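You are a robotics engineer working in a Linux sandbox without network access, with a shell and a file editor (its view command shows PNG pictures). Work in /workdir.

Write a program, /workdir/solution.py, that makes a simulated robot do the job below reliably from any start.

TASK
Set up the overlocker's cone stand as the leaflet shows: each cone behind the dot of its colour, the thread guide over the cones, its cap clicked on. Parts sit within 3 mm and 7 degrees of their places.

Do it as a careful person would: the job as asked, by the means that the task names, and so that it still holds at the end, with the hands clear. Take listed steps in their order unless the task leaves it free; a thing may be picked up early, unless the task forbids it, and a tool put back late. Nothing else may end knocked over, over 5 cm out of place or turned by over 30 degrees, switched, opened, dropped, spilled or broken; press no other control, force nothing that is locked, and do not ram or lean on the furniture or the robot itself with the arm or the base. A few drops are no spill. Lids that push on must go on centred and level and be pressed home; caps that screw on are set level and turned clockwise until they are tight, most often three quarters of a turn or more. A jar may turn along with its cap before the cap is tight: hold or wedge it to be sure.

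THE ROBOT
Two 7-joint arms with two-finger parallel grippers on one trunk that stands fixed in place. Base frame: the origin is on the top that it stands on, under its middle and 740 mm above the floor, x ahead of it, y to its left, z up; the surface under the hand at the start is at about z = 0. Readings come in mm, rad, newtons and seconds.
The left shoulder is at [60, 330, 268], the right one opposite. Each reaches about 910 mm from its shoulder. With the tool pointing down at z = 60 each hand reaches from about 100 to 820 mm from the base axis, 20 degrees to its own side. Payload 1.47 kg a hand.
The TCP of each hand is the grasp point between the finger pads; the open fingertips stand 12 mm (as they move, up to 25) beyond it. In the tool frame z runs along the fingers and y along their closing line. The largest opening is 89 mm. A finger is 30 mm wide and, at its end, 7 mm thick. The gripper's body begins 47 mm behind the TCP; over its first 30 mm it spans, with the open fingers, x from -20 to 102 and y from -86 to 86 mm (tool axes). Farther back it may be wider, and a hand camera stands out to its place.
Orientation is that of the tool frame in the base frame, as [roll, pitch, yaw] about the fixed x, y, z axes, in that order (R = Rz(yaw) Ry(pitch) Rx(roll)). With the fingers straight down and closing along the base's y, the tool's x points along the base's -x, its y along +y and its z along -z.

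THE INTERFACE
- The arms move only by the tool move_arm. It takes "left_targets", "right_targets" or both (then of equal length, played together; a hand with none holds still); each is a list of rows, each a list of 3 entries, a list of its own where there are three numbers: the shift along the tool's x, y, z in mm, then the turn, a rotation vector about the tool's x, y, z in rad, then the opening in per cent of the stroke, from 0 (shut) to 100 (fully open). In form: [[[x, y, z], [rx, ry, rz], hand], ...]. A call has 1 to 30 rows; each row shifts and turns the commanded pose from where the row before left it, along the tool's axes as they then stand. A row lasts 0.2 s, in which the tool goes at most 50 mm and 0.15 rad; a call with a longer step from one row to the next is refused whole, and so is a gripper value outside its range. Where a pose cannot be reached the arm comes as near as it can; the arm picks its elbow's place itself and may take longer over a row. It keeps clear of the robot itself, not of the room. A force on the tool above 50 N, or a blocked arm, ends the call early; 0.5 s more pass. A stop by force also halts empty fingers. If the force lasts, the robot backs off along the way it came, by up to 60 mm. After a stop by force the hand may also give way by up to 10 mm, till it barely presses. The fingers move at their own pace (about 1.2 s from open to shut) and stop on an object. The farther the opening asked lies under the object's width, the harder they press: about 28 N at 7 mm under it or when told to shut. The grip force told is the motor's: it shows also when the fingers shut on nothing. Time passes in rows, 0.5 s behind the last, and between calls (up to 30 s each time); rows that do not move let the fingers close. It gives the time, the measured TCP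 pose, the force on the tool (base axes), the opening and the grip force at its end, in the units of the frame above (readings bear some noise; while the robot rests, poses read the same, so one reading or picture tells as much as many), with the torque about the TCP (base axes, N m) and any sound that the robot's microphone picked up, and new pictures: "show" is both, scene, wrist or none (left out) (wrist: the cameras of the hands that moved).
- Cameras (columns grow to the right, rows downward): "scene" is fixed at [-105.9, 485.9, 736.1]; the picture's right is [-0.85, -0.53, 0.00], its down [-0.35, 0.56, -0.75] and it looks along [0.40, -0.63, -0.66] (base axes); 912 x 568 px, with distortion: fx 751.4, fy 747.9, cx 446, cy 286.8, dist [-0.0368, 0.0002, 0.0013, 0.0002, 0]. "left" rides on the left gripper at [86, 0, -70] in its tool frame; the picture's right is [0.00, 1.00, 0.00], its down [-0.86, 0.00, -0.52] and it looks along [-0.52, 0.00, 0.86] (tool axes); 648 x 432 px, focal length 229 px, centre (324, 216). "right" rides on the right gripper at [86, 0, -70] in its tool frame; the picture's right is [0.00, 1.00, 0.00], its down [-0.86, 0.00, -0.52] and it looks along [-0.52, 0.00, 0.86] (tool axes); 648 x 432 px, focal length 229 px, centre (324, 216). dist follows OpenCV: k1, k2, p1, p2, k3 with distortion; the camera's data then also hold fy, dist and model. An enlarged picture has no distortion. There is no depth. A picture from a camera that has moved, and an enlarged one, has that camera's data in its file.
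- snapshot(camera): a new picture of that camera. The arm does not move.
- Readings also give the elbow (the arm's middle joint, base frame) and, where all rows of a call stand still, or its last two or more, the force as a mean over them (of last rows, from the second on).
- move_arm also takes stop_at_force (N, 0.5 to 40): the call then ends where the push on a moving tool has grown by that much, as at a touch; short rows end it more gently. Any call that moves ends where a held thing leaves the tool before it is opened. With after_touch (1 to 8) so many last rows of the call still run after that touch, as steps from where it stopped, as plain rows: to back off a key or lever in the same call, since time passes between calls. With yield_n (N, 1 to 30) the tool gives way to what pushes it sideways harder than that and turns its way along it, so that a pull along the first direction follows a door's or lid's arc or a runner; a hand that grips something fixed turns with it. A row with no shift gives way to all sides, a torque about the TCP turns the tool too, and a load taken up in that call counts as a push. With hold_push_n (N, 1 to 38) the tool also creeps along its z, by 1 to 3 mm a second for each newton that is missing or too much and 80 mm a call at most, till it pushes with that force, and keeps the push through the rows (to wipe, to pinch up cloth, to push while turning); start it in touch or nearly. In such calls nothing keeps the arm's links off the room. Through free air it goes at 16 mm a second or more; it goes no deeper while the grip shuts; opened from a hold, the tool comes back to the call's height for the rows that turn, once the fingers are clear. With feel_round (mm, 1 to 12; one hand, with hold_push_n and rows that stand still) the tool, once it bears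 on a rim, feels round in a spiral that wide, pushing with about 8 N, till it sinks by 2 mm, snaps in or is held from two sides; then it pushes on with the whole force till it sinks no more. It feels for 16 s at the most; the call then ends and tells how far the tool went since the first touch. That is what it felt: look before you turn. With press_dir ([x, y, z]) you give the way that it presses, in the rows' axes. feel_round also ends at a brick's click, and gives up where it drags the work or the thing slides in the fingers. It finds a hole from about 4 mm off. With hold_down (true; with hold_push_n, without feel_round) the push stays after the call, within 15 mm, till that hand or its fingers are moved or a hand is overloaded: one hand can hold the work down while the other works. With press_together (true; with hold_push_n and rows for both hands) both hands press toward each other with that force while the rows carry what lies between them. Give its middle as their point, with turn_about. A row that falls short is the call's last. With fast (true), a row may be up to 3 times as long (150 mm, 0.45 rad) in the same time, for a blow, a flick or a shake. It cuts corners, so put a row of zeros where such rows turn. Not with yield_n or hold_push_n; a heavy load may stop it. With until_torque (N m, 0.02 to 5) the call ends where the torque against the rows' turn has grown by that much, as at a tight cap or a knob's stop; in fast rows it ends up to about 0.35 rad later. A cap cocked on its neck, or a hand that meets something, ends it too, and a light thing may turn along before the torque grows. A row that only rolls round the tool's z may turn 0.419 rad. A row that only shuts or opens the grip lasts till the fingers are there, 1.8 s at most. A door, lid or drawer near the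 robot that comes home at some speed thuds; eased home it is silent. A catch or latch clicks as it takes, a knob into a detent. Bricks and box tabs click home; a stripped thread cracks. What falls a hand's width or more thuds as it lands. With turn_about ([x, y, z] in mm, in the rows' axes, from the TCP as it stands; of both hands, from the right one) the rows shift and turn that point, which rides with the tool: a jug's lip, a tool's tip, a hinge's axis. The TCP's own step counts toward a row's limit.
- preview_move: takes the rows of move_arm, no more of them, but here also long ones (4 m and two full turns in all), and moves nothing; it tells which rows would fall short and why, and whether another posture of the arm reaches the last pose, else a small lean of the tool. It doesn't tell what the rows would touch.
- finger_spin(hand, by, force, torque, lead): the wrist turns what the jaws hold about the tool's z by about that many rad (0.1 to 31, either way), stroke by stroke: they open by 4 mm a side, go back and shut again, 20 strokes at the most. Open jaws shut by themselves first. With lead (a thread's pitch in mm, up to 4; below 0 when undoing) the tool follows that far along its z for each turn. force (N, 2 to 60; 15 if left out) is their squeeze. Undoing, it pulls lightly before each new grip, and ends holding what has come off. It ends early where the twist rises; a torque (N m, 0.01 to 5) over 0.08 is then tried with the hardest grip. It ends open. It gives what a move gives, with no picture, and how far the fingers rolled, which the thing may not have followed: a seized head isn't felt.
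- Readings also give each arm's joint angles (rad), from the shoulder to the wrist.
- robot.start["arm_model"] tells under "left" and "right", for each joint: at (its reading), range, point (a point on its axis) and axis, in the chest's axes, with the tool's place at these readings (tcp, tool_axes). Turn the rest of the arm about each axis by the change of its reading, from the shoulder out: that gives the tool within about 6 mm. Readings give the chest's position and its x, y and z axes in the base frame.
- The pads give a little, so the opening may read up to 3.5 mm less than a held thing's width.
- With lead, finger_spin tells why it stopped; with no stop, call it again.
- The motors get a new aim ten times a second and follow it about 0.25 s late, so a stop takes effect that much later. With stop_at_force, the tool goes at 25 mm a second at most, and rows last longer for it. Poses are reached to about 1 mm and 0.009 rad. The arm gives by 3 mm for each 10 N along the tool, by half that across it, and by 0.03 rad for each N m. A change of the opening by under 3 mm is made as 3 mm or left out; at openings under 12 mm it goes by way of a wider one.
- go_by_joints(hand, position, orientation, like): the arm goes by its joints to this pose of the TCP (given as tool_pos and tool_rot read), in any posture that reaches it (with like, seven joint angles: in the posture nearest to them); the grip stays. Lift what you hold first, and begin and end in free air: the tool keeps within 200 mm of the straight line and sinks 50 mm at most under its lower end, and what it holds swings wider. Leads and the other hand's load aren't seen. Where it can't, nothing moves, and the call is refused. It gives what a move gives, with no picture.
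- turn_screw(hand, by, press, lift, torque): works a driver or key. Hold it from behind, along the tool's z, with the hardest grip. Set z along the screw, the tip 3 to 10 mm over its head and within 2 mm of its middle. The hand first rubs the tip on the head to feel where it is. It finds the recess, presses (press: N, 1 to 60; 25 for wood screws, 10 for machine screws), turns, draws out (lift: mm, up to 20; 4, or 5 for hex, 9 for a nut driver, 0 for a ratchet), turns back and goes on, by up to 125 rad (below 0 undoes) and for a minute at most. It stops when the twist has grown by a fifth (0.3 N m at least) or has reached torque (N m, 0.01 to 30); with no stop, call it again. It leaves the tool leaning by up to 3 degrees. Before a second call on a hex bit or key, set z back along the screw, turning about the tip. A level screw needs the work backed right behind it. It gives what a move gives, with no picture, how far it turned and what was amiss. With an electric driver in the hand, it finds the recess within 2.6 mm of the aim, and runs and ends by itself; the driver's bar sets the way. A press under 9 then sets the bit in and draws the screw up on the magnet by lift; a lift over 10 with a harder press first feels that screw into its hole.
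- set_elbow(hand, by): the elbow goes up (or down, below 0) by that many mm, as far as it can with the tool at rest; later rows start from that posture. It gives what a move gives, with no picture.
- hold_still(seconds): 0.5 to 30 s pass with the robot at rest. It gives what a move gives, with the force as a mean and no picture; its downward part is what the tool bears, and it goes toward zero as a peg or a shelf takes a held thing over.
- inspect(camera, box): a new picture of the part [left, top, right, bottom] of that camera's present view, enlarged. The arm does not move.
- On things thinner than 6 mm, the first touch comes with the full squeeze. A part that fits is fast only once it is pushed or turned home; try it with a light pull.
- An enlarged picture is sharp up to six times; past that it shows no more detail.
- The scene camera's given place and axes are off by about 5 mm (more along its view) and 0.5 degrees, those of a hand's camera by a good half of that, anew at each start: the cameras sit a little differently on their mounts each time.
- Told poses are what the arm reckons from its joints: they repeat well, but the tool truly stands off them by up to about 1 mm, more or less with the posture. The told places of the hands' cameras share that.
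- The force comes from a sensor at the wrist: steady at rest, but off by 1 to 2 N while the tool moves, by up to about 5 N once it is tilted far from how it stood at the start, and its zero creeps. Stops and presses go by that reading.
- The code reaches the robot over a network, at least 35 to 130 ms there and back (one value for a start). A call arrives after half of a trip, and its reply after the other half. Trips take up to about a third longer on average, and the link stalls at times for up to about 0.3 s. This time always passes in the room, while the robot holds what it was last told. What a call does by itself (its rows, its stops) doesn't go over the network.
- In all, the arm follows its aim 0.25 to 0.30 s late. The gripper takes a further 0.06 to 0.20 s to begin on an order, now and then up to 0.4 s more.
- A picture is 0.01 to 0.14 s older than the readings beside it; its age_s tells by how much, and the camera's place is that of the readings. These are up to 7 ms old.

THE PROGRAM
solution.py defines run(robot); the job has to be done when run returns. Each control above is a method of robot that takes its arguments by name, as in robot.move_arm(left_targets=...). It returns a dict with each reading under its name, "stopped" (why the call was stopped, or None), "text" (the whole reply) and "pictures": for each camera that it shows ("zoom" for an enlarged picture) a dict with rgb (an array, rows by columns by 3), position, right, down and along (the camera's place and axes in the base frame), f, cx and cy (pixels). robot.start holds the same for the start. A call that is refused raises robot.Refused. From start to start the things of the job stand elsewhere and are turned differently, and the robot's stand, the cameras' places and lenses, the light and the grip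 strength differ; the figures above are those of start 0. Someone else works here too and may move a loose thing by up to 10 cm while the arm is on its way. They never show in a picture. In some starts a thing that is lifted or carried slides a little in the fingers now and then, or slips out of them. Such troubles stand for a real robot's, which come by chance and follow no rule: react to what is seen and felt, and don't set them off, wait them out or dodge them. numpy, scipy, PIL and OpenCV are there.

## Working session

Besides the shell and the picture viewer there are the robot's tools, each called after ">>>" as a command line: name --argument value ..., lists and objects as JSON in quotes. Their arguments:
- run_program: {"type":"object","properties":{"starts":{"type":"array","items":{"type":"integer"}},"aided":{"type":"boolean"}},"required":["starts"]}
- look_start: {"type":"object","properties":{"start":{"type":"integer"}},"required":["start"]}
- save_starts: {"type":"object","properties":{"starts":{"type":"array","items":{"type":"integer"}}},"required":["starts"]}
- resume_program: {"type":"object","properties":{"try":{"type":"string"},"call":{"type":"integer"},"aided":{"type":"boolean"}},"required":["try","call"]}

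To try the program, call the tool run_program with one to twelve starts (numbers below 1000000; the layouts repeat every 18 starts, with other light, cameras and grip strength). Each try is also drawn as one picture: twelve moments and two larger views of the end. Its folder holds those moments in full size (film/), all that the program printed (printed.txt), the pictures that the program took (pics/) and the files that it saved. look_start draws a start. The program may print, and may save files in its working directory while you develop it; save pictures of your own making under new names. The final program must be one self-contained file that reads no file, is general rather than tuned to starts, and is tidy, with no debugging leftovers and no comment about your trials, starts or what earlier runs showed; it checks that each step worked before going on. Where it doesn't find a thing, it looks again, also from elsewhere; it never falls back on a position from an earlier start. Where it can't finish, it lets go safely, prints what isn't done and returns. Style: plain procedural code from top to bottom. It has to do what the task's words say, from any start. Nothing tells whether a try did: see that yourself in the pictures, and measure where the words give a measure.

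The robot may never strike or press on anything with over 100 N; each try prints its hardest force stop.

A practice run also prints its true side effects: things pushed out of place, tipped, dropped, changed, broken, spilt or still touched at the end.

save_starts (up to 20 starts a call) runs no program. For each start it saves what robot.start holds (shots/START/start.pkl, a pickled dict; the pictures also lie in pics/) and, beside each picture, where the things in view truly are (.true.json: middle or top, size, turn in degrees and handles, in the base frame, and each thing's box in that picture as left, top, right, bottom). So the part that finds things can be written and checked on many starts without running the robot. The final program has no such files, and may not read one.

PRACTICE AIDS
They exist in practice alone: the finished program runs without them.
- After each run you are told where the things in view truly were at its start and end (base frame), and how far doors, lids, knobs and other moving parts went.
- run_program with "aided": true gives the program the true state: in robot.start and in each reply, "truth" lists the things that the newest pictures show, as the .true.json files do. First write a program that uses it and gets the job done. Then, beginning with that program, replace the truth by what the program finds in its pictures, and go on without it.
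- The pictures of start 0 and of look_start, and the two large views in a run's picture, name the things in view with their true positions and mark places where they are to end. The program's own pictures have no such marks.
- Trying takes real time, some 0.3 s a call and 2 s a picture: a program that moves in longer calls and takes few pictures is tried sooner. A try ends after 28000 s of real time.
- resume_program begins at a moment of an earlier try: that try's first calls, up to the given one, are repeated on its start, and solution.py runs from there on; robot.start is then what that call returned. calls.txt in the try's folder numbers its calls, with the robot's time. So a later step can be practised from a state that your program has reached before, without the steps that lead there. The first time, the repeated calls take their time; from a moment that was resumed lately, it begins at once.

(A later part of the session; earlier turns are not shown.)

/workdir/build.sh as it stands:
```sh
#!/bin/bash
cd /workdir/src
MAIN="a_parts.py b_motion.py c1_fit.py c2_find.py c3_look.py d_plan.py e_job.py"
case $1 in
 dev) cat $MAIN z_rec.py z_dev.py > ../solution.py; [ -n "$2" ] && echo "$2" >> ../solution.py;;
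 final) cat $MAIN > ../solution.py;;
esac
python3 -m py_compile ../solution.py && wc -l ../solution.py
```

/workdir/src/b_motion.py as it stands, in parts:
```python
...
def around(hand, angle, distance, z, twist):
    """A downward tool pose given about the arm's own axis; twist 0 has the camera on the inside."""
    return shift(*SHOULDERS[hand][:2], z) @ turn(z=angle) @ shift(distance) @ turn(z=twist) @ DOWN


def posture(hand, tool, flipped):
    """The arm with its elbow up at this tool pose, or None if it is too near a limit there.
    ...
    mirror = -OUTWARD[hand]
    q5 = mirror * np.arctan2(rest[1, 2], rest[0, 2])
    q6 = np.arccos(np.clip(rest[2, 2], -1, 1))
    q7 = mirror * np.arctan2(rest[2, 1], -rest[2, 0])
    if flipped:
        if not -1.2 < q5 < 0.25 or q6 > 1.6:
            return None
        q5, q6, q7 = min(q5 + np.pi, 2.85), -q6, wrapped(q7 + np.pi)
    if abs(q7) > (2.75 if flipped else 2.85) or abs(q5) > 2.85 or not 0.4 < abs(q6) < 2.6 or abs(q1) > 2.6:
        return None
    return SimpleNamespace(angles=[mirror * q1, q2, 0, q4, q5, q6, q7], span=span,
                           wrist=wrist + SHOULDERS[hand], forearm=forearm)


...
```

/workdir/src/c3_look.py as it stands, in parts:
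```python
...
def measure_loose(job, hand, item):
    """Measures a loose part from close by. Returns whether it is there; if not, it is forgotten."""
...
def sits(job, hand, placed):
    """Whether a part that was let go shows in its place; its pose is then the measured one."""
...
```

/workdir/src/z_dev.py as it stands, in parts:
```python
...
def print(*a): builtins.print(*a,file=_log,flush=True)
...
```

```bash
cd /workdir && export OMP_NUM_THREADS=1; sed -i 's/not 0.4 < abs(q6) < 2.6/not 0.15 < abs(q6) < 2.6/' src/b_motion.py; python3 - <<'E'
exec(open('dev/rp.py').read())
for r in (130,150,180,207,240):
    print(r,[ (np.round(a.angles[5],2) if a else None) for z in (22,30,80) for a in [posture('right',around('right',0,r,z,2.4),True)]],[ (np.round(a.angles[5],2) if a else None) for z in (22,30,80) for a in [posture('right',around('right',0,r,z,2.4),False)]])
E
seq 0 17 | xargs -P2 -I{} sh -c 'python3 dev/mock.py {} > tmp/mock{}.txt 2>&1'; for i in $(seq 0 17); do echo "$i: $(grep -c take tmp/mock$i.txt) takes, flips $(grep -c 'flip True' tmp/mock$i.txt) $(tail -2 tmp/mock$i.txt | tr '\n' ' ' | cut -c1-100)"; grep 'stop \|cost [3-9][0-9]' tmp/mock$i.txt; done | grep -v 'takes.*no click'
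```

```text
130 [np.float64(-0.34), np.float64(-0.38), np.float64(-0.62)] [None, None, None]
150 [np.float64(-0.35), np.float64(-0.39), np.float64(-0.61)] [None, None, None]
180 [np.float64(-0.37), np.float64(-0.4), np.float64(-0.6)] [None, None, None]
207 [np.float64(-0.4), np.float64(-0.42), np.float64(-0.6)] [None, None, None]
240 [np.float64(-0.43), np.float64(-0.46), np.float64(-0.62)] [None, None, np.float64(0.68)]
 take felt [  29. -429.    5.] L0.0 h-0.0 right cost 40 flip True stop [ 181.8 -428.1    9. ] L0.0 toollean 0.80 pitch 0.80
 take cone [372.  145.   62.7] L0.0 h-0.0 right cost 78 flip False stop [249.1  28.1   9. ] L0.0 toollean 0.00 pitch -0.00
 take cone [383.  143.   62.7] L0.0 h-0.0 right cost 78 flip False stop [249.1  28.1   9. ] L0.0 toollean 0.00 pitch -0.00
 take felt [ 115. -435.    5.] L0.0 h-0.0 right cost 37 flip False stop [ 265.5 -525.8    9. ] L0.0 toollean 0.55 pitch -0.55
 take felt [ 136. -227.    5.] L0.0 h-0.0 right cost 38 flip False stop [ 299.1 -193.2    9. ] L0.0 toollean 0.55 pitch -0.55
 take felt [  36. -429.    5.] L0.0 h-0.0 right cost 44 flip True stop [ 231.8 -525.8    9. ] L0.0 toollean 0.80 pitch 0.80
 take cone [341.   41.   62.7] L0.0 h-0.0 right cost 72 flip False stop [ 265.5 -428.1    9. ] L0.0 toollean 0.00 pitch -0.00
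 take felt [ 101. -436.    5.] L0.0 h-0.0 right cost 37 flip False stop [ 231.8 -428.1    9. ] L0.0 toollean 0.55 pitch -0.55
 take felt [ 179. -328.   11.] L0.0 h-0.0 right cost 38 flip False stop [ 231.8 -360.7    9. ] L0.0 toollean 0.55 pitch -0.55
 take cone [331.   64.   62.7] L0.0 h-0.0 right cost 72 flip False stop [ 265.5 -428.1    9. ] L0.0 toollean 0.00 pitch -0.00
```

```bash
cd /workdir && ./build.sh dev; cat > dev/sum.sh <<'E'
#!/bin/bash
# sum.sh RUN : mishaps and endings per start
for d in /workdir/runs/$1_*; do echo "=== $(basename $d) $(grep -c '^ take' $d/log.txt) takes, last: $(grep '^==' $d/log.txt | tail -1)"
grep -v '^   #' $d/log.txt | grep -v 'REFUSED\|look_again\| take\|measure_seat\|measure_grip\|measure_loose.*True\|sits.*True\|^==\|get_bearings\|preview' | cut -c1-${2:-170} | uniq -c | awk '{ if ($1==1) $1=""; print }' | head -${3:-14}; done
E
chmod +x dev/sum.sh
```

```text
1598 ../solution.py
```

>>> run_program --starts '[63,64,65,66,68,69,72,73]'

```text
start 63: the program ran to its end; ended at 891 s after 671 calls; force stops 0; side effects: none; picture: runs/025_start63/film.png
truly, at the start (base frame, mm): spool pin middle [232.0, 173.0, 59.0], turned -90.0 degrees; felt cushion middle [196.0, -405.0, 14.0], turned 7.0 degrees; cone holder middle [332.0, -415.0, 28.0], turned -90.0 degrees; yellow overlock cone middle [422.0, 45.0, 65.0], turned -90.0 degrees; spool pin middle [232.0, 121.0, 59.0], turned -90.0 degrees; cone holder middle [406.0, -510.0, 28.0], turned -102.0 degrees; green overlock cone middle [322.0, 145.0, 65.0], turned -90.0 degrees; spool pin middle [232.0, 69.0, 59.0], turned -90.0 degrees; cone holder middle [403.0, -375.0, 28.0], turned -5.0 degrees; blue overlock cone middle [422.0, 145.0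, 65.0], turned -90.0 degrees; spool pin middle [232.0, 17.0, 59.0], turned -90.0 degrees; felt cushion middle [319.0, -634.0, 13.0], turned 118.0 degrees; cone holder middle [467.0, -592.0, 28.0], turned 10.0 degrees; red overlock cone middle [322.0, 45.0, 65.0], turned -90.0 degrees; thick mast middle [407.0, -35.0, 92.0], turned -90.0 degrees; thin mast middle [357.0, -355.0, 66.0], turned -90.0 degrees
truly, at the end (base frame, mm): felt cushion middle [257.0, -314.0, 36.0], turned 28.0 degrees; yellow overlock cone middle [258.0, -84.0, 97.0], turned -79.0 degrees; felt cushion middle [257.0, -238.0, 36.0], turned 3.0 degrees; green overlock cone middle [258.0, -162.0, 97.0], turned -130.0 degrees; felt cushion middle [256.0, -162.0, 36.0], turned 116.0 degrees; blue overlock cone middle [258.0, -238.0, 97.0], turned -120.0 degrees; felt cushion middle [257.0, -86.0, 36.0], turned -72.0 degrees; red overlock cone middle [257.0, -315.0, 97.0], turned 161.0 degrees; thick mast middle [306.0, -200.0, 100.0], turned 180.0 degrees; thin mast middle [302.0, -199.0, 212.0], turned -90.0 degrees; thread guide middle [277.0, -198.0, 250.0], turned -90.0 degrees; mast cap middle [299.0, -199.0, 268.0], turned 29.0 degrees

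start 64: the program ran to its end; ended at 620 s after 442 calls; force stops 0; side effects: none; picture: runs/025_start64/film.png
truly, at the start (base frame, mm): spool pin middle [232.0, 173.0, 59.0], turned -90.0 degrees; felt cushion middle [205.0, -431.0, 14.0], turned 175.0 degrees; cone holder middle [332.0, -415.0, 28.0], turned -90.0 degrees; yellow overlock cone middle [422.0, 45.0, 65.0], turned -90.0 degrees; spool pin middle [232.0, 121.0, 59.0], turned -90.0 degrees; felt cushion middle [136.0, -597.0, 5.0], turned -119.0 degrees; cone holder middle [486.0, -595.0, 25.0], turned -20.0 degrees; green overlock cone middle [331.0, 144.0, 65.0], turned 0.0 degrees; spool pin middle [232.0, 69.0, 59.0], turned -90.0 degrees; felt cushion middle [89.0, -500.0, 5.0], turned 90.0 degrees; cone holder middle [410.0, -436.0, 28.0], turned -64.0 degrees; blue overlock cone middle [407.0, 121.0, 65.0], turned 178.0 degrees; spool pin middle [232.0, 17.0, 59.0], turned -90.0 degrees; felt cushion middle [336.0, -640.0, 12.0], turned -145.0 degrees; cone holder middle [326.0, -490.0, 28.0], turned 168.0 degrees; red overlock cone middle [322.0, 45.0, 65.0], turned -90.0 degrees
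truly, at the end (base frame, mm): spool pin middle [257.0, -86.0, 63.0], turned -80.0 degrees; felt cushion middle [257.0, -162.0, 36.0], turned -105.0 degrees; cone holder middle [332.0, -415.0, 28.0], turned -90.0 degrees; yellow overlock cone middle [422.0, 45.0, 65.0], turned -90.0 degrees; spool pin middle [258.0, -162.0, 63.0], turned -112.0 degrees; felt cushion middle [257.0, -239.0, 36.0], turned -151.0 degrees; cone holder middle [486.0, -595.0, 25.0], turned -20.0 degrees; green overlock cone middle [331.0, 144.0, 65.0], turned 0.0 degrees; spool pin middle [257.0, -238.0, 63.0], turned -99.0 degrees; felt cushion middle [258.0, -314.0, 36.0], turned -156.0 degrees; cone holder middle [410.0, -436.0, 28.0], turned -64.0 degrees; blue overlock cone middle [407.0, 121.0, 65.0], turned 178.0 degrees; spool pin middle [257.0, -314.0, 63.0], turned -111.0 degrees; felt cushion middle [316.0, -367.0, 14.0], turned 27.0 degrees; cone holder middle [326.0, -490.0, 28.0], turned 168.0 degrees; red overlock cone middle [322.0, 45.0, 65.0], turned -90.0 degrees

start 65: the program ran to its end; ended at 948 s after 639 calls; force stops 0; side effects: none; picture: runs/025_start65/film.png
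truly, at the start (base frame, mm): felt cushion middle [144.0, -100.0, 5.0], turned 33.0 degrees; cone holder middle [307.0, -104.0, 28.0], turned 66.0 degrees; yellow overlock cone middle [433.0, 344.0, 65.0], turned -157.0 degrees; felt cushion middle [136.0, -227.0, 5.0], turned 168.0 degrees; cone holder middle [469.0, -288.0, 28.0], turned -136.0 degrees; green overlock cone middle [322.0, 445.0, 65.0], turned -90.0 degrees; spool pin middle [232.0, 369.0, 59.0], turned -90.0 degrees; felt cushion middle [252.0, -304.0, 14.0], turned -87.0 degrees; cone holder middle [420.0, -134.0, 28.0], turned -15.0 degrees; blue overlock cone middle [411.0, 464.0, 65.0], turned -35.0 degrees; spool pin middle [232.0, 317.0, 59.0], turned -90.0 degrees; felt cushion middle [335.0, -182.0, 14.0], turned -154.0 degrees; cone holder middle [393.0, -275.0, 28.0], turned 10.0 degrees; red overlock cone middle [322.0, 345.0, 65.0], turned -90.0 degrees; thick mast middle [407.0, 265.0, 92.0], turned -90.0 degrees; thin mast middle [357.0, -55.0, 66.0], turned -90.0 degrees
truly, at the end (base frame, mm): felt cushion middle [258.0, 138.0, 36.0], turned 0.0 degrees; cone holder middle [258.0, 215.0, 60.0], turned -134.0 degrees; yellow overlock cone middle [259.0, 215.0, 97.0], turned -137.0 degrees; felt cushion middle [258.0, 213.0, 36.0], turned -172.0 degrees; green overlock cone middle [259.0, 138.0, 97.0], turned -170.0 degrees; felt cushion middle [257.0, -14.0, 36.0], turned -77.0 degrees; cone holder middle [258.0, 139.0, 60.0], turned -36.0 degrees; blue overlock cone middle [258.0, 60.0, 97.0], turned -125.0 degrees; felt cushion middle [257.0, 62.0, 36.0], turned 85.0 degrees; cone holder middle [258.0, 62.0, 60.0], turned 170.0 degrees; red overlock cone middle [259.0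, -14.0, 97.0], turned -150.0 degrees; thick mast middle [306.0, 101.0, 100.0], turned -180.0 degrees; thin mast middle [302.0, 102.0, 212.0], turned -90.0 degrees; thread guide middle [277.0, 102.0, 250.0], turned -90.0 degrees; mast cap middle [300.0, 102.0, 268.0], turned -5.0 degrees

start 66: the program ran to its end; ended at 1299 s after 974 calls; force stops 0; side effects: none; picture: runs/025_start66/film.png
truly, at the start (base frame, mm): spool pin middle [232.0, 173.0, 59.0], turned -90.0 degrees; felt cushion middle [36.0, -429.0, 5.0], turned 136.0 degrees; cone holder middle [319.0, -410.0, 28.0], turned -180.0 degrees; yellow overlock cone middle [439.0, 58.0, 65.0], turned 164.0 degrees; spool pin middle [232.0, 121.0, 59.0], turned -90.0 degrees; felt cushion middle [266.0, -497.0, 14.0], turned 109.0 degrees; cone holder middle [330.0, -629.0, 28.0], turned 42.0 degrees; green overlock cone middle [322.0, 145.0, 65.0], turned -90.0 degrees; spool pin middle [232.0, 69.0, 59.0], turned -90.0 degrees; cone holder middle [441.0, -426.0, 28.0], turned 39.0 degrees; blue overlock cone middle [422.0, 145.0, 65.0], turned -90.0 degrees; spool pin middle [232.0, 17.0, 59.0], turned -90.0 degrees; felt cushion middle [350.0, -544.0, 14.0], turned 103.0 degrees; cone holder middle [424.0, -503.0, 28.0], turned -90.0 degrees; red overlock cone middle [341.0, 41.0, 65.0], turned 164.0 degrees; thick mast middle [407.0, -35.0, 92.0], turned -90.0 degrees
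truly, at the end (base frame, mm): felt cushion middle [258.0, -86.0, 36.0], turned 16.0 degrees; yellow overlock cone middle [257.0, -86.0, 97.0], turned 164.0 degrees; felt cushion middle [258.0, -239.0, 36.0], turned 137.0 degrees; green overlock cone middle [256.0, -162.0, 97.0], turned -130.0 degrees; felt cushion middle [258.0, -314.0, 36.0], turned -15.0 degrees; blue overlock cone middle [257.0, -240.0, 97.0], turned -120.0 degrees; felt cushion middle [257.0, -162.0, 36.0], turned -178.0 degrees; red overlock cone middle [258.0, -317.0, 97.0], turned 104.0 degrees; thick mast middle [306.0, -200.0, 100.0], turned -180.0 degrees; thin mast middle [302.0, -200.0, 212.0], turned -90.0 degrees; thread guide middle [277.0, -200.0, 249.0], turned -90.0 degrees; mast cap middle [336.0, -190.0, 21.0], turned -87.0 degrees

start 68: the program ran to its end; ended at 1080 s after 788 calls; force stops 0; side effects: none; picture: runs/025_start68/film.png
truly, at the start (base frame, mm): spool pin middle [232.0, 273.0, 59.0], turned -90.0 degrees; felt cushion middle [179.0, -328.0, 11.0], turned 115.0 degrees; cone holder middle [363.0, -331.0, 28.0], turned 105.0 degrees; yellow overlock cone middle [410.0, 158.0, 65.0], turned -67.0 degrees; spool pin middle [232.0, 221.0, 59.0], turned -90.0 degrees; felt cushion middle [97.0, -467.0, 5.0], turned 52.0 degrees; cone holder middle [362.0, -519.0, 28.0], turned 127.0 degrees; green overlock cone middle [322.0, 245.0, 65.0], turned -90.0 degrees; spool pin middle [232.0, 169.0, 59.0], turned -90.0 degrees; felt cushion middle [247.0, -450.0, 14.0], turned -18.0 degrees; cone holder middle [424.0, -315.0, 28.0], turned -90.0 degrees; blue overlock cone middle [422.0, 245.0, 65.0], turned -90.0 degrees; spool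 pin middle [232.0, 117.0, 59.0], turned -90.0 degrees; felt cushion middle [354.0, -407.0, 14.0], turned -111.0 degrees; cone holder middle [437.0, -392.0, 28.0], turned 116.0 degrees; red overlock cone middle [322.0, 145.0, 65.0], turned -90.0 degrees
truly, at the end (base frame, mm): spool pin middle [257.0, -62.0, 63.0], turned -130.0 degrees; felt cushion middle [257.0, 15.0, 36.0], turned 88.0 degrees; yellow overlock cone middle [257.0, 14.0, 97.0], turned -87.0 degrees; felt cushion middle [257.0, -213.0, 36.0], turned 82.0 degrees; green overlock cone middle [258.0, -64.0, 97.0], turned -140.0 degrees; felt cushion middle [257.0, -138.0, 36.0], turned 2.0 degrees; cone holder middle [257.0, -62.0, 60.0], turned 40.0 degrees; blue overlock cone middle [257.0, -138.0, 97.0], turned -40.0 degrees; felt cushion middle [257.0, -62.0, 36.0], turned -19.0 degrees; cone holder middle [257.0, -138.0, 60.0], turned -92.0 degrees; red overlock cone middle [259.0, -215.0, 97.0], turned 160.0 degrees; thick mast middle [307.0, -100.0, 100.0], turned 180.0 degrees; thin mast middle [307.0, -100.0, 212.0], turned -90.0 degrees; thread guide middle [386.0, -89.0, 22.0], turned -90.0 degrees; mast cap middle [424.0, -491.0, 19.0], turned -90.0 degrees

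start 69: the program ran to its end; ended at 1004 s after 722 calls; force stops 0; side effects: none; picture: runs/025_start69/film.png
truly, at the start (base frame, mm): spool pin middle [232.0, 223.0, 59.0], turned -90.0 degrees; felt cushion middle [240.0, -365.0, 14.0], turned -90.0 degrees; cone holder middle [332.0, -365.0, 28.0], turned -90.0 degrees; yellow overlock cone middle [422.0, 95.0, 65.0], turned -90.0 degrees; spool pin middle [232.0, 171.0, 59.0], turned -90.0 degrees; felt cushion middle [272.0, -537.0, 14.0], turned 149.0 degrees; cone holder middle [360.0, -556.0, 28.0], turned 116.0 degrees; green overlock cone middle [322.0, 195.0, 65.0], turned -90.0 degrees; spool pin middle [232.0, 119.0, 59.0], turned -90.0 degrees; cone holder middle [424.0, -365.0, 28.0], turned -90.0 degrees; blue overlock cone middle [402.0, 214.0, 65.0], turned -98.0 degrees; spool pin middle [232.0, 67.0, 59.0], turned -90.0 degrees; felt cushion middle [332.0, -453.0, 14.0], turned -90.0 degrees; cone holder middle [419.0, -472.0, 28.0], turned 53.0 degrees; red overlock cone middle [322.0, 95.0, 65.0], turned -90.0 degrees; thick mast middle [407.0, 15.0, 92.0], turned -90.0 degrees
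truly, at the end (base frame, mm): felt cushion middle [258.0, -264.0, 36.0], turned -50.0 degrees; yellow overlock cone middle [259.0, -36.0, 97.0], turned -100.0 degrees; felt cushion middle [257.0, -188.0, 36.0], turned -180.0 degrees; green overlock cone middle [257.0, -113.0, 97.0], turned -130.0 degrees; felt cushion middle [257.0, -36.0, 36.0], turned 73.0 degrees; blue overlock cone middle [258.0, -189.0, 97.0], turned -38.0 degrees; felt cushion middle [256.0, -112.0, 36.0], turned -78.0 degrees; red overlock cone middle [259.0, -264.0, 97.0], turned -110.0 degrees; thick mast middle [306.0, -149.0, 100.0], turned -180.0 degrees; thin mast middle [302.0, -148.0, 212.0], turned -90.0 degrees; thread guide middle [277.0, -147.0, 250.0], turned -91.0 degrees; mast cap middle [299.0, -147.0, 268.0], turned 80.0 degrees

start 72: the program ran to its end; ended at 1008 s after 735 calls; force stops 0; side effects: none; picture: runs/025_start72/film.png
truly, at the start (base frame, mm): spool pin middle [182.0, 173.0, 59.0], turned -90.0 degrees; felt cushion middle [29.0, -429.0, 5.0], turned -20.0 degrees; cone holder middle [282.0, -415.0, 28.0], turned -90.0 degrees; yellow overlock cone middle [372.0, 45.0, 65.0], turned -90.0 degrees; spool pin middle [182.0, 121.0, 59.0], turned -90.0 degrees; felt cushion middle [38.0, -582.0, 5.0], turned 135.0 degrees; cone holder middle [327.0, -611.0, 28.0], turned -95.0 degrees; green overlock cone middle [272.0, 145.0, 65.0], turned -90.0 degrees; spool pin middle [182.0, 69.0, 59.0], turned -90.0 degrees; cone holder middle [353.0, -419.0, 28.0], turned -76.0 degrees; blue overlock cone middle [372.0, 145.0, 65.0], turned -90.0 degrees; spool pin middle [182.0, 17.0, 59.0], turned -90.0 degrees; felt cushion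 middle [282.0, -503.0, 14.0], turned -90.0 degrees; cone holder middle [350.0, -526.0, 28.0], turned -109.0 degrees; red overlock cone middle [272.0, 45.0, 65.0], turned -90.0 degrees; thick mast middle [357.0, -35.0, 92.0], turned -90.0 degrees
truly, at the end (base frame, mm): felt cushion middle [207.0, -86.0, 36.0], turned 101.0 degrees; yellow overlock cone middle [207.0, -85.0, 97.0], turned -90.0 degrees; felt cushion middle [207.0, -238.0, 36.0], turned -123.0 degrees; green overlock cone middle [206.0, -162.0, 97.0], turned -130.0 degrees; felt cushion middle [207.0, -162.0, 36.0], turned -106.0 degrees; blue overlock cone middle [207.0, -240.0, 97.0], turned -41.0 degrees; felt cushion middle [207.0, -314.0, 36.0], turned 91.0 degrees; red overlock cone middle [210.0, -314.0, 97.0], turned 110.0 degrees; thick mast middle [256.0, -200.0, 100.0], turned -180.0 degrees; thin mast middle [252.0, -199.0, 212.0], turned 0.0 degrees; thread guide middle [227.0, -199.0, 250.0], turned -90.0 degrees; mast cap middle [249.0, -199.0, 268.0], turned -20.0 degrees

start 73: the program ran to its end; ended at 1058 s after 798 calls; force stops 0; side effects: cs rod is still touched; picture: runs/025_start73/film.png
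truly, at the start (base frame, mm): spool pin middle [182.0, 173.0, 59.0], turned -90.0 degrees; cone holder middle [282.0, -415.0, 28.0], turned -90.0 degrees; yellow overlock cone middle [372.0, 45.0, 65.0], turned -90.0 degrees; spool pin middle [182.0, 121.0, 59.0], turned -90.0 degrees; cone holder middle [276.0, -621.0, 28.0], turned -75.0 degrees; green overlock cone middle [272.0, 145.0, 65.0], turned -90.0 degrees; spool pin middle [182.0, 69.0, 59.0], turned -90.0 degrees; felt cushion middle [11.0, -532.0, 5.0], turned 82.0 degrees; cone holder middle [390.0, -382.0, 28.0], turned -23.0 degrees; blue overlock cone middle [383.0, 143.0, 65.0], turned -63.0 degrees; spool pin middle [182.0, 17.0, 59.0], turned -90.0 degrees; felt cushion middle [314.0, -515.0, 14.0], turned 109.0 degrees; cone holder middle [414.0, -514.0, 28.0], turned -49.0 degrees; red overlock cone middle [272.0, 45.0, 65.0], turned -90.0 degrees; thick mast middle [357.0, -35.0, 92.0], turned -90.0 degrees; thin mast middle [307.0, -355.0, 66.0], turned -90.0 degrees
truly, at the end (base frame, mm): felt cushion middle [206.0, -86.0, 36.0], turned -140.0 degrees; yellow overlock cone middle [207.0, -85.0, 97.0], turned -80.0 degrees; felt cushion middle [207.0, -314.0, 36.0], turned -170.0 degrees; green overlock cone middle [209.0, -162.0, 97.0], turned -120.0 degrees; felt cushion middle [207.0, -162.0, 36.0], turned -109.0 degrees; blue overlock cone middle [207.0, -237.0, 97.0], turned -133.0 degrees; felt cushion middle [207.0, -239.0, 36.0], turned 30.0 degrees; red overlock cone middle [210.0, -314.0, 97.0], turned 111.0 degrees; thick mast middle [257.0, -200.0, 100.0], turned -180.0 degrees; thin mast middle [257.0, -186.0, 281.0], turned -90.0 degrees; thread guide middle [364.0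, -196.0, 28.0], turned -89.0 degrees; mast cap middle [388.0, -658.0, 12.0], turned 175.0 degrees; cone stand base middle [216.0, -200.0, 29.0], turned -90.0 degrees; cone stand kit board middle [282.0, -200.0, 20.0], turned -90.0 degrees; cone stand leaflet middle [562.0, -210.0, 133.0], turned -95.0 degrees
```

```bash
cd /workdir; dev/sum.sh 025
```

```text
=== 025_start63 21 takes, last: == cap 0 real 883 cpu 65
 v037 survey [4s] +felt(320,-634,12) L0.32 s0.53
 felt 4: the fingers did not close on it
 v040 look_around [1s] -felt(320,-634,12) L0.32 s0.64 +felt(705,-421,10) L0.61 s0.55
 v041 survey [3s] +felt(240,-668,5) s0.64
 The cone stand is set up.
=== 025_start64 9 takes, last: == felt 3 real 542 cpu 67
 felt 1: it slipped out of the fingers
 v024 look_around [4s] -felt(299,-207,10) L0.36 s0.59 +felt(91,-501,5) s0.66 +felt(306,-195,12) L0.41 s0.42
 v038 survey [4s] +felt(316,-367,14) s0.46 +felt(205,-431,14) s0.39
 v044 survey [4s]
 v045 survey [4s] +felt(316,-367,12) s0.35
 v046 survey [5s] +felt(317,-367,14) s0.48
 v047 survey [4s]
 Not done: felt 4, holder 1, holder 2, holder 3, holder 4, cone 1, cone 2, cone 3, cone 4, thick mast 1, thin mast 1, guide 1, cap 1
=== 025_start65 26 takes, last: == cap 0 real 1074 cpu 61
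 The cone stand is set up.
=== 025_start66 30 takes, last: == cap 0 real 1119 cpu 64
 v037 survey [4s] +felt(36,-431,6) s0.45
 thin mast 1: the fingers did not close on it
 v098 look_around [0s]
 thin mast 1: the fingers did not close on it
 v101 look_around [0s]
 thin mast 1: the fingers did not close on it
 v104 look_around [0s]
 thin mast 1: the fingers did not close on it
 v107 look_around [0s]
 thin mast 1: the fingers did not close on it
 v110 look_around [0s]
 thin mast 1: the fingers did not close on it
 v113 look_around [0s]
 v128 sits [0s] cap(309,-202,270) s0.30 d [ 2.5 -1.8 -0. ] r [1.1 0.4 0. ] False
=== 025_start68 23 takes, last: == guide 0 real 987 cpu 67
 felt 1: it slipped out of the fingers
 v024 look_around [1s] +felt(97,-467,5) s0.64
 felt 4: it slipped out of the fingers
 v045 look_around [3s] +felt(231,-358,14) s0.45
 guide 1: it slipped out of the fingers
 v105 look_around [3s] +guide(358,-91,15) s0.60
 v106 survey [3s] +guide(216,-123,37) s0.51
 v107 survey [3s] +guide(358,-89,15) s0.44
 v108 survey [4s] +guide(358,-90,16) s0.53
 v109 survey [3s] +guide(358,-91,16) s0.44
 v111 measure_loose [0s] guide(358,-91,16) s0.34 d [0.6 0.2 0. ] r [-0. -0. -0.7] False
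 guide 1: it is not where it was seen
 v112 look_around [3s]
 Not done: guide 1, cap 1
=== 025_start69 22 takes, last: == cap 0 real 842 cpu 61
 v039 survey [3s] +felt(303,-158,0) L0.49 s0.66
 v040 survey [4s] +felt(38,-474,5) s0.47
      3 cap 1: it does not go into its seat
 The cone stand is set up.
=== 025_start72 23 takes, last: == cap 0 real 1030 cpu 73
 v027 survey [4s] +felt(39,-584,6) s0.68 +felt(235,-605,14) s0.44
 cone 2: it slipped out of the fingers
 v073 look_around [3s] +cone/b(375,149,62) s0.57
 v097 survey [1s] +thin mast(307,-356,51) s0.37
 The cone stand is set up.
=== 025_start73 25 takes, last: == thin mast 0 real 948 cpu 68
 felt 3: it slipped out of the fingers
 v036 look_around [4s] -felt(250,-208,3) L0.39 s0.45 +felt(15,-531,5) s0.65 +felt(318,-295,24) L0.33 s0.35
 felt 4: the right arm cannot go there
 felt 4: it slipped out of the fingers
 v049 look_around [3s] +felt(179,-429,13) s0.54
 v103 survey [1s] +thin mast(308,-355,51) s0.33
 v110 sits [0s] thin mast(258,-200,197) s0.20 d [ 1.2 0.1 -0. ] r [-0. -0.1 -0. ] False
 thin mast 1: it does not sit in its place
 v111 look_around [3s] +thin mast(406,-247,14) L1.58 s0.50
 v112 survey [3s] +thin mast(429,-266,19) L1.54 s0.42
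 thin mast 1: it does not go into its seat
     20 thin mast 1: the hand has no room there
      3 standing clear: the hand has no room there
 Not done: thin mast 1, guide 1, cap 1
```

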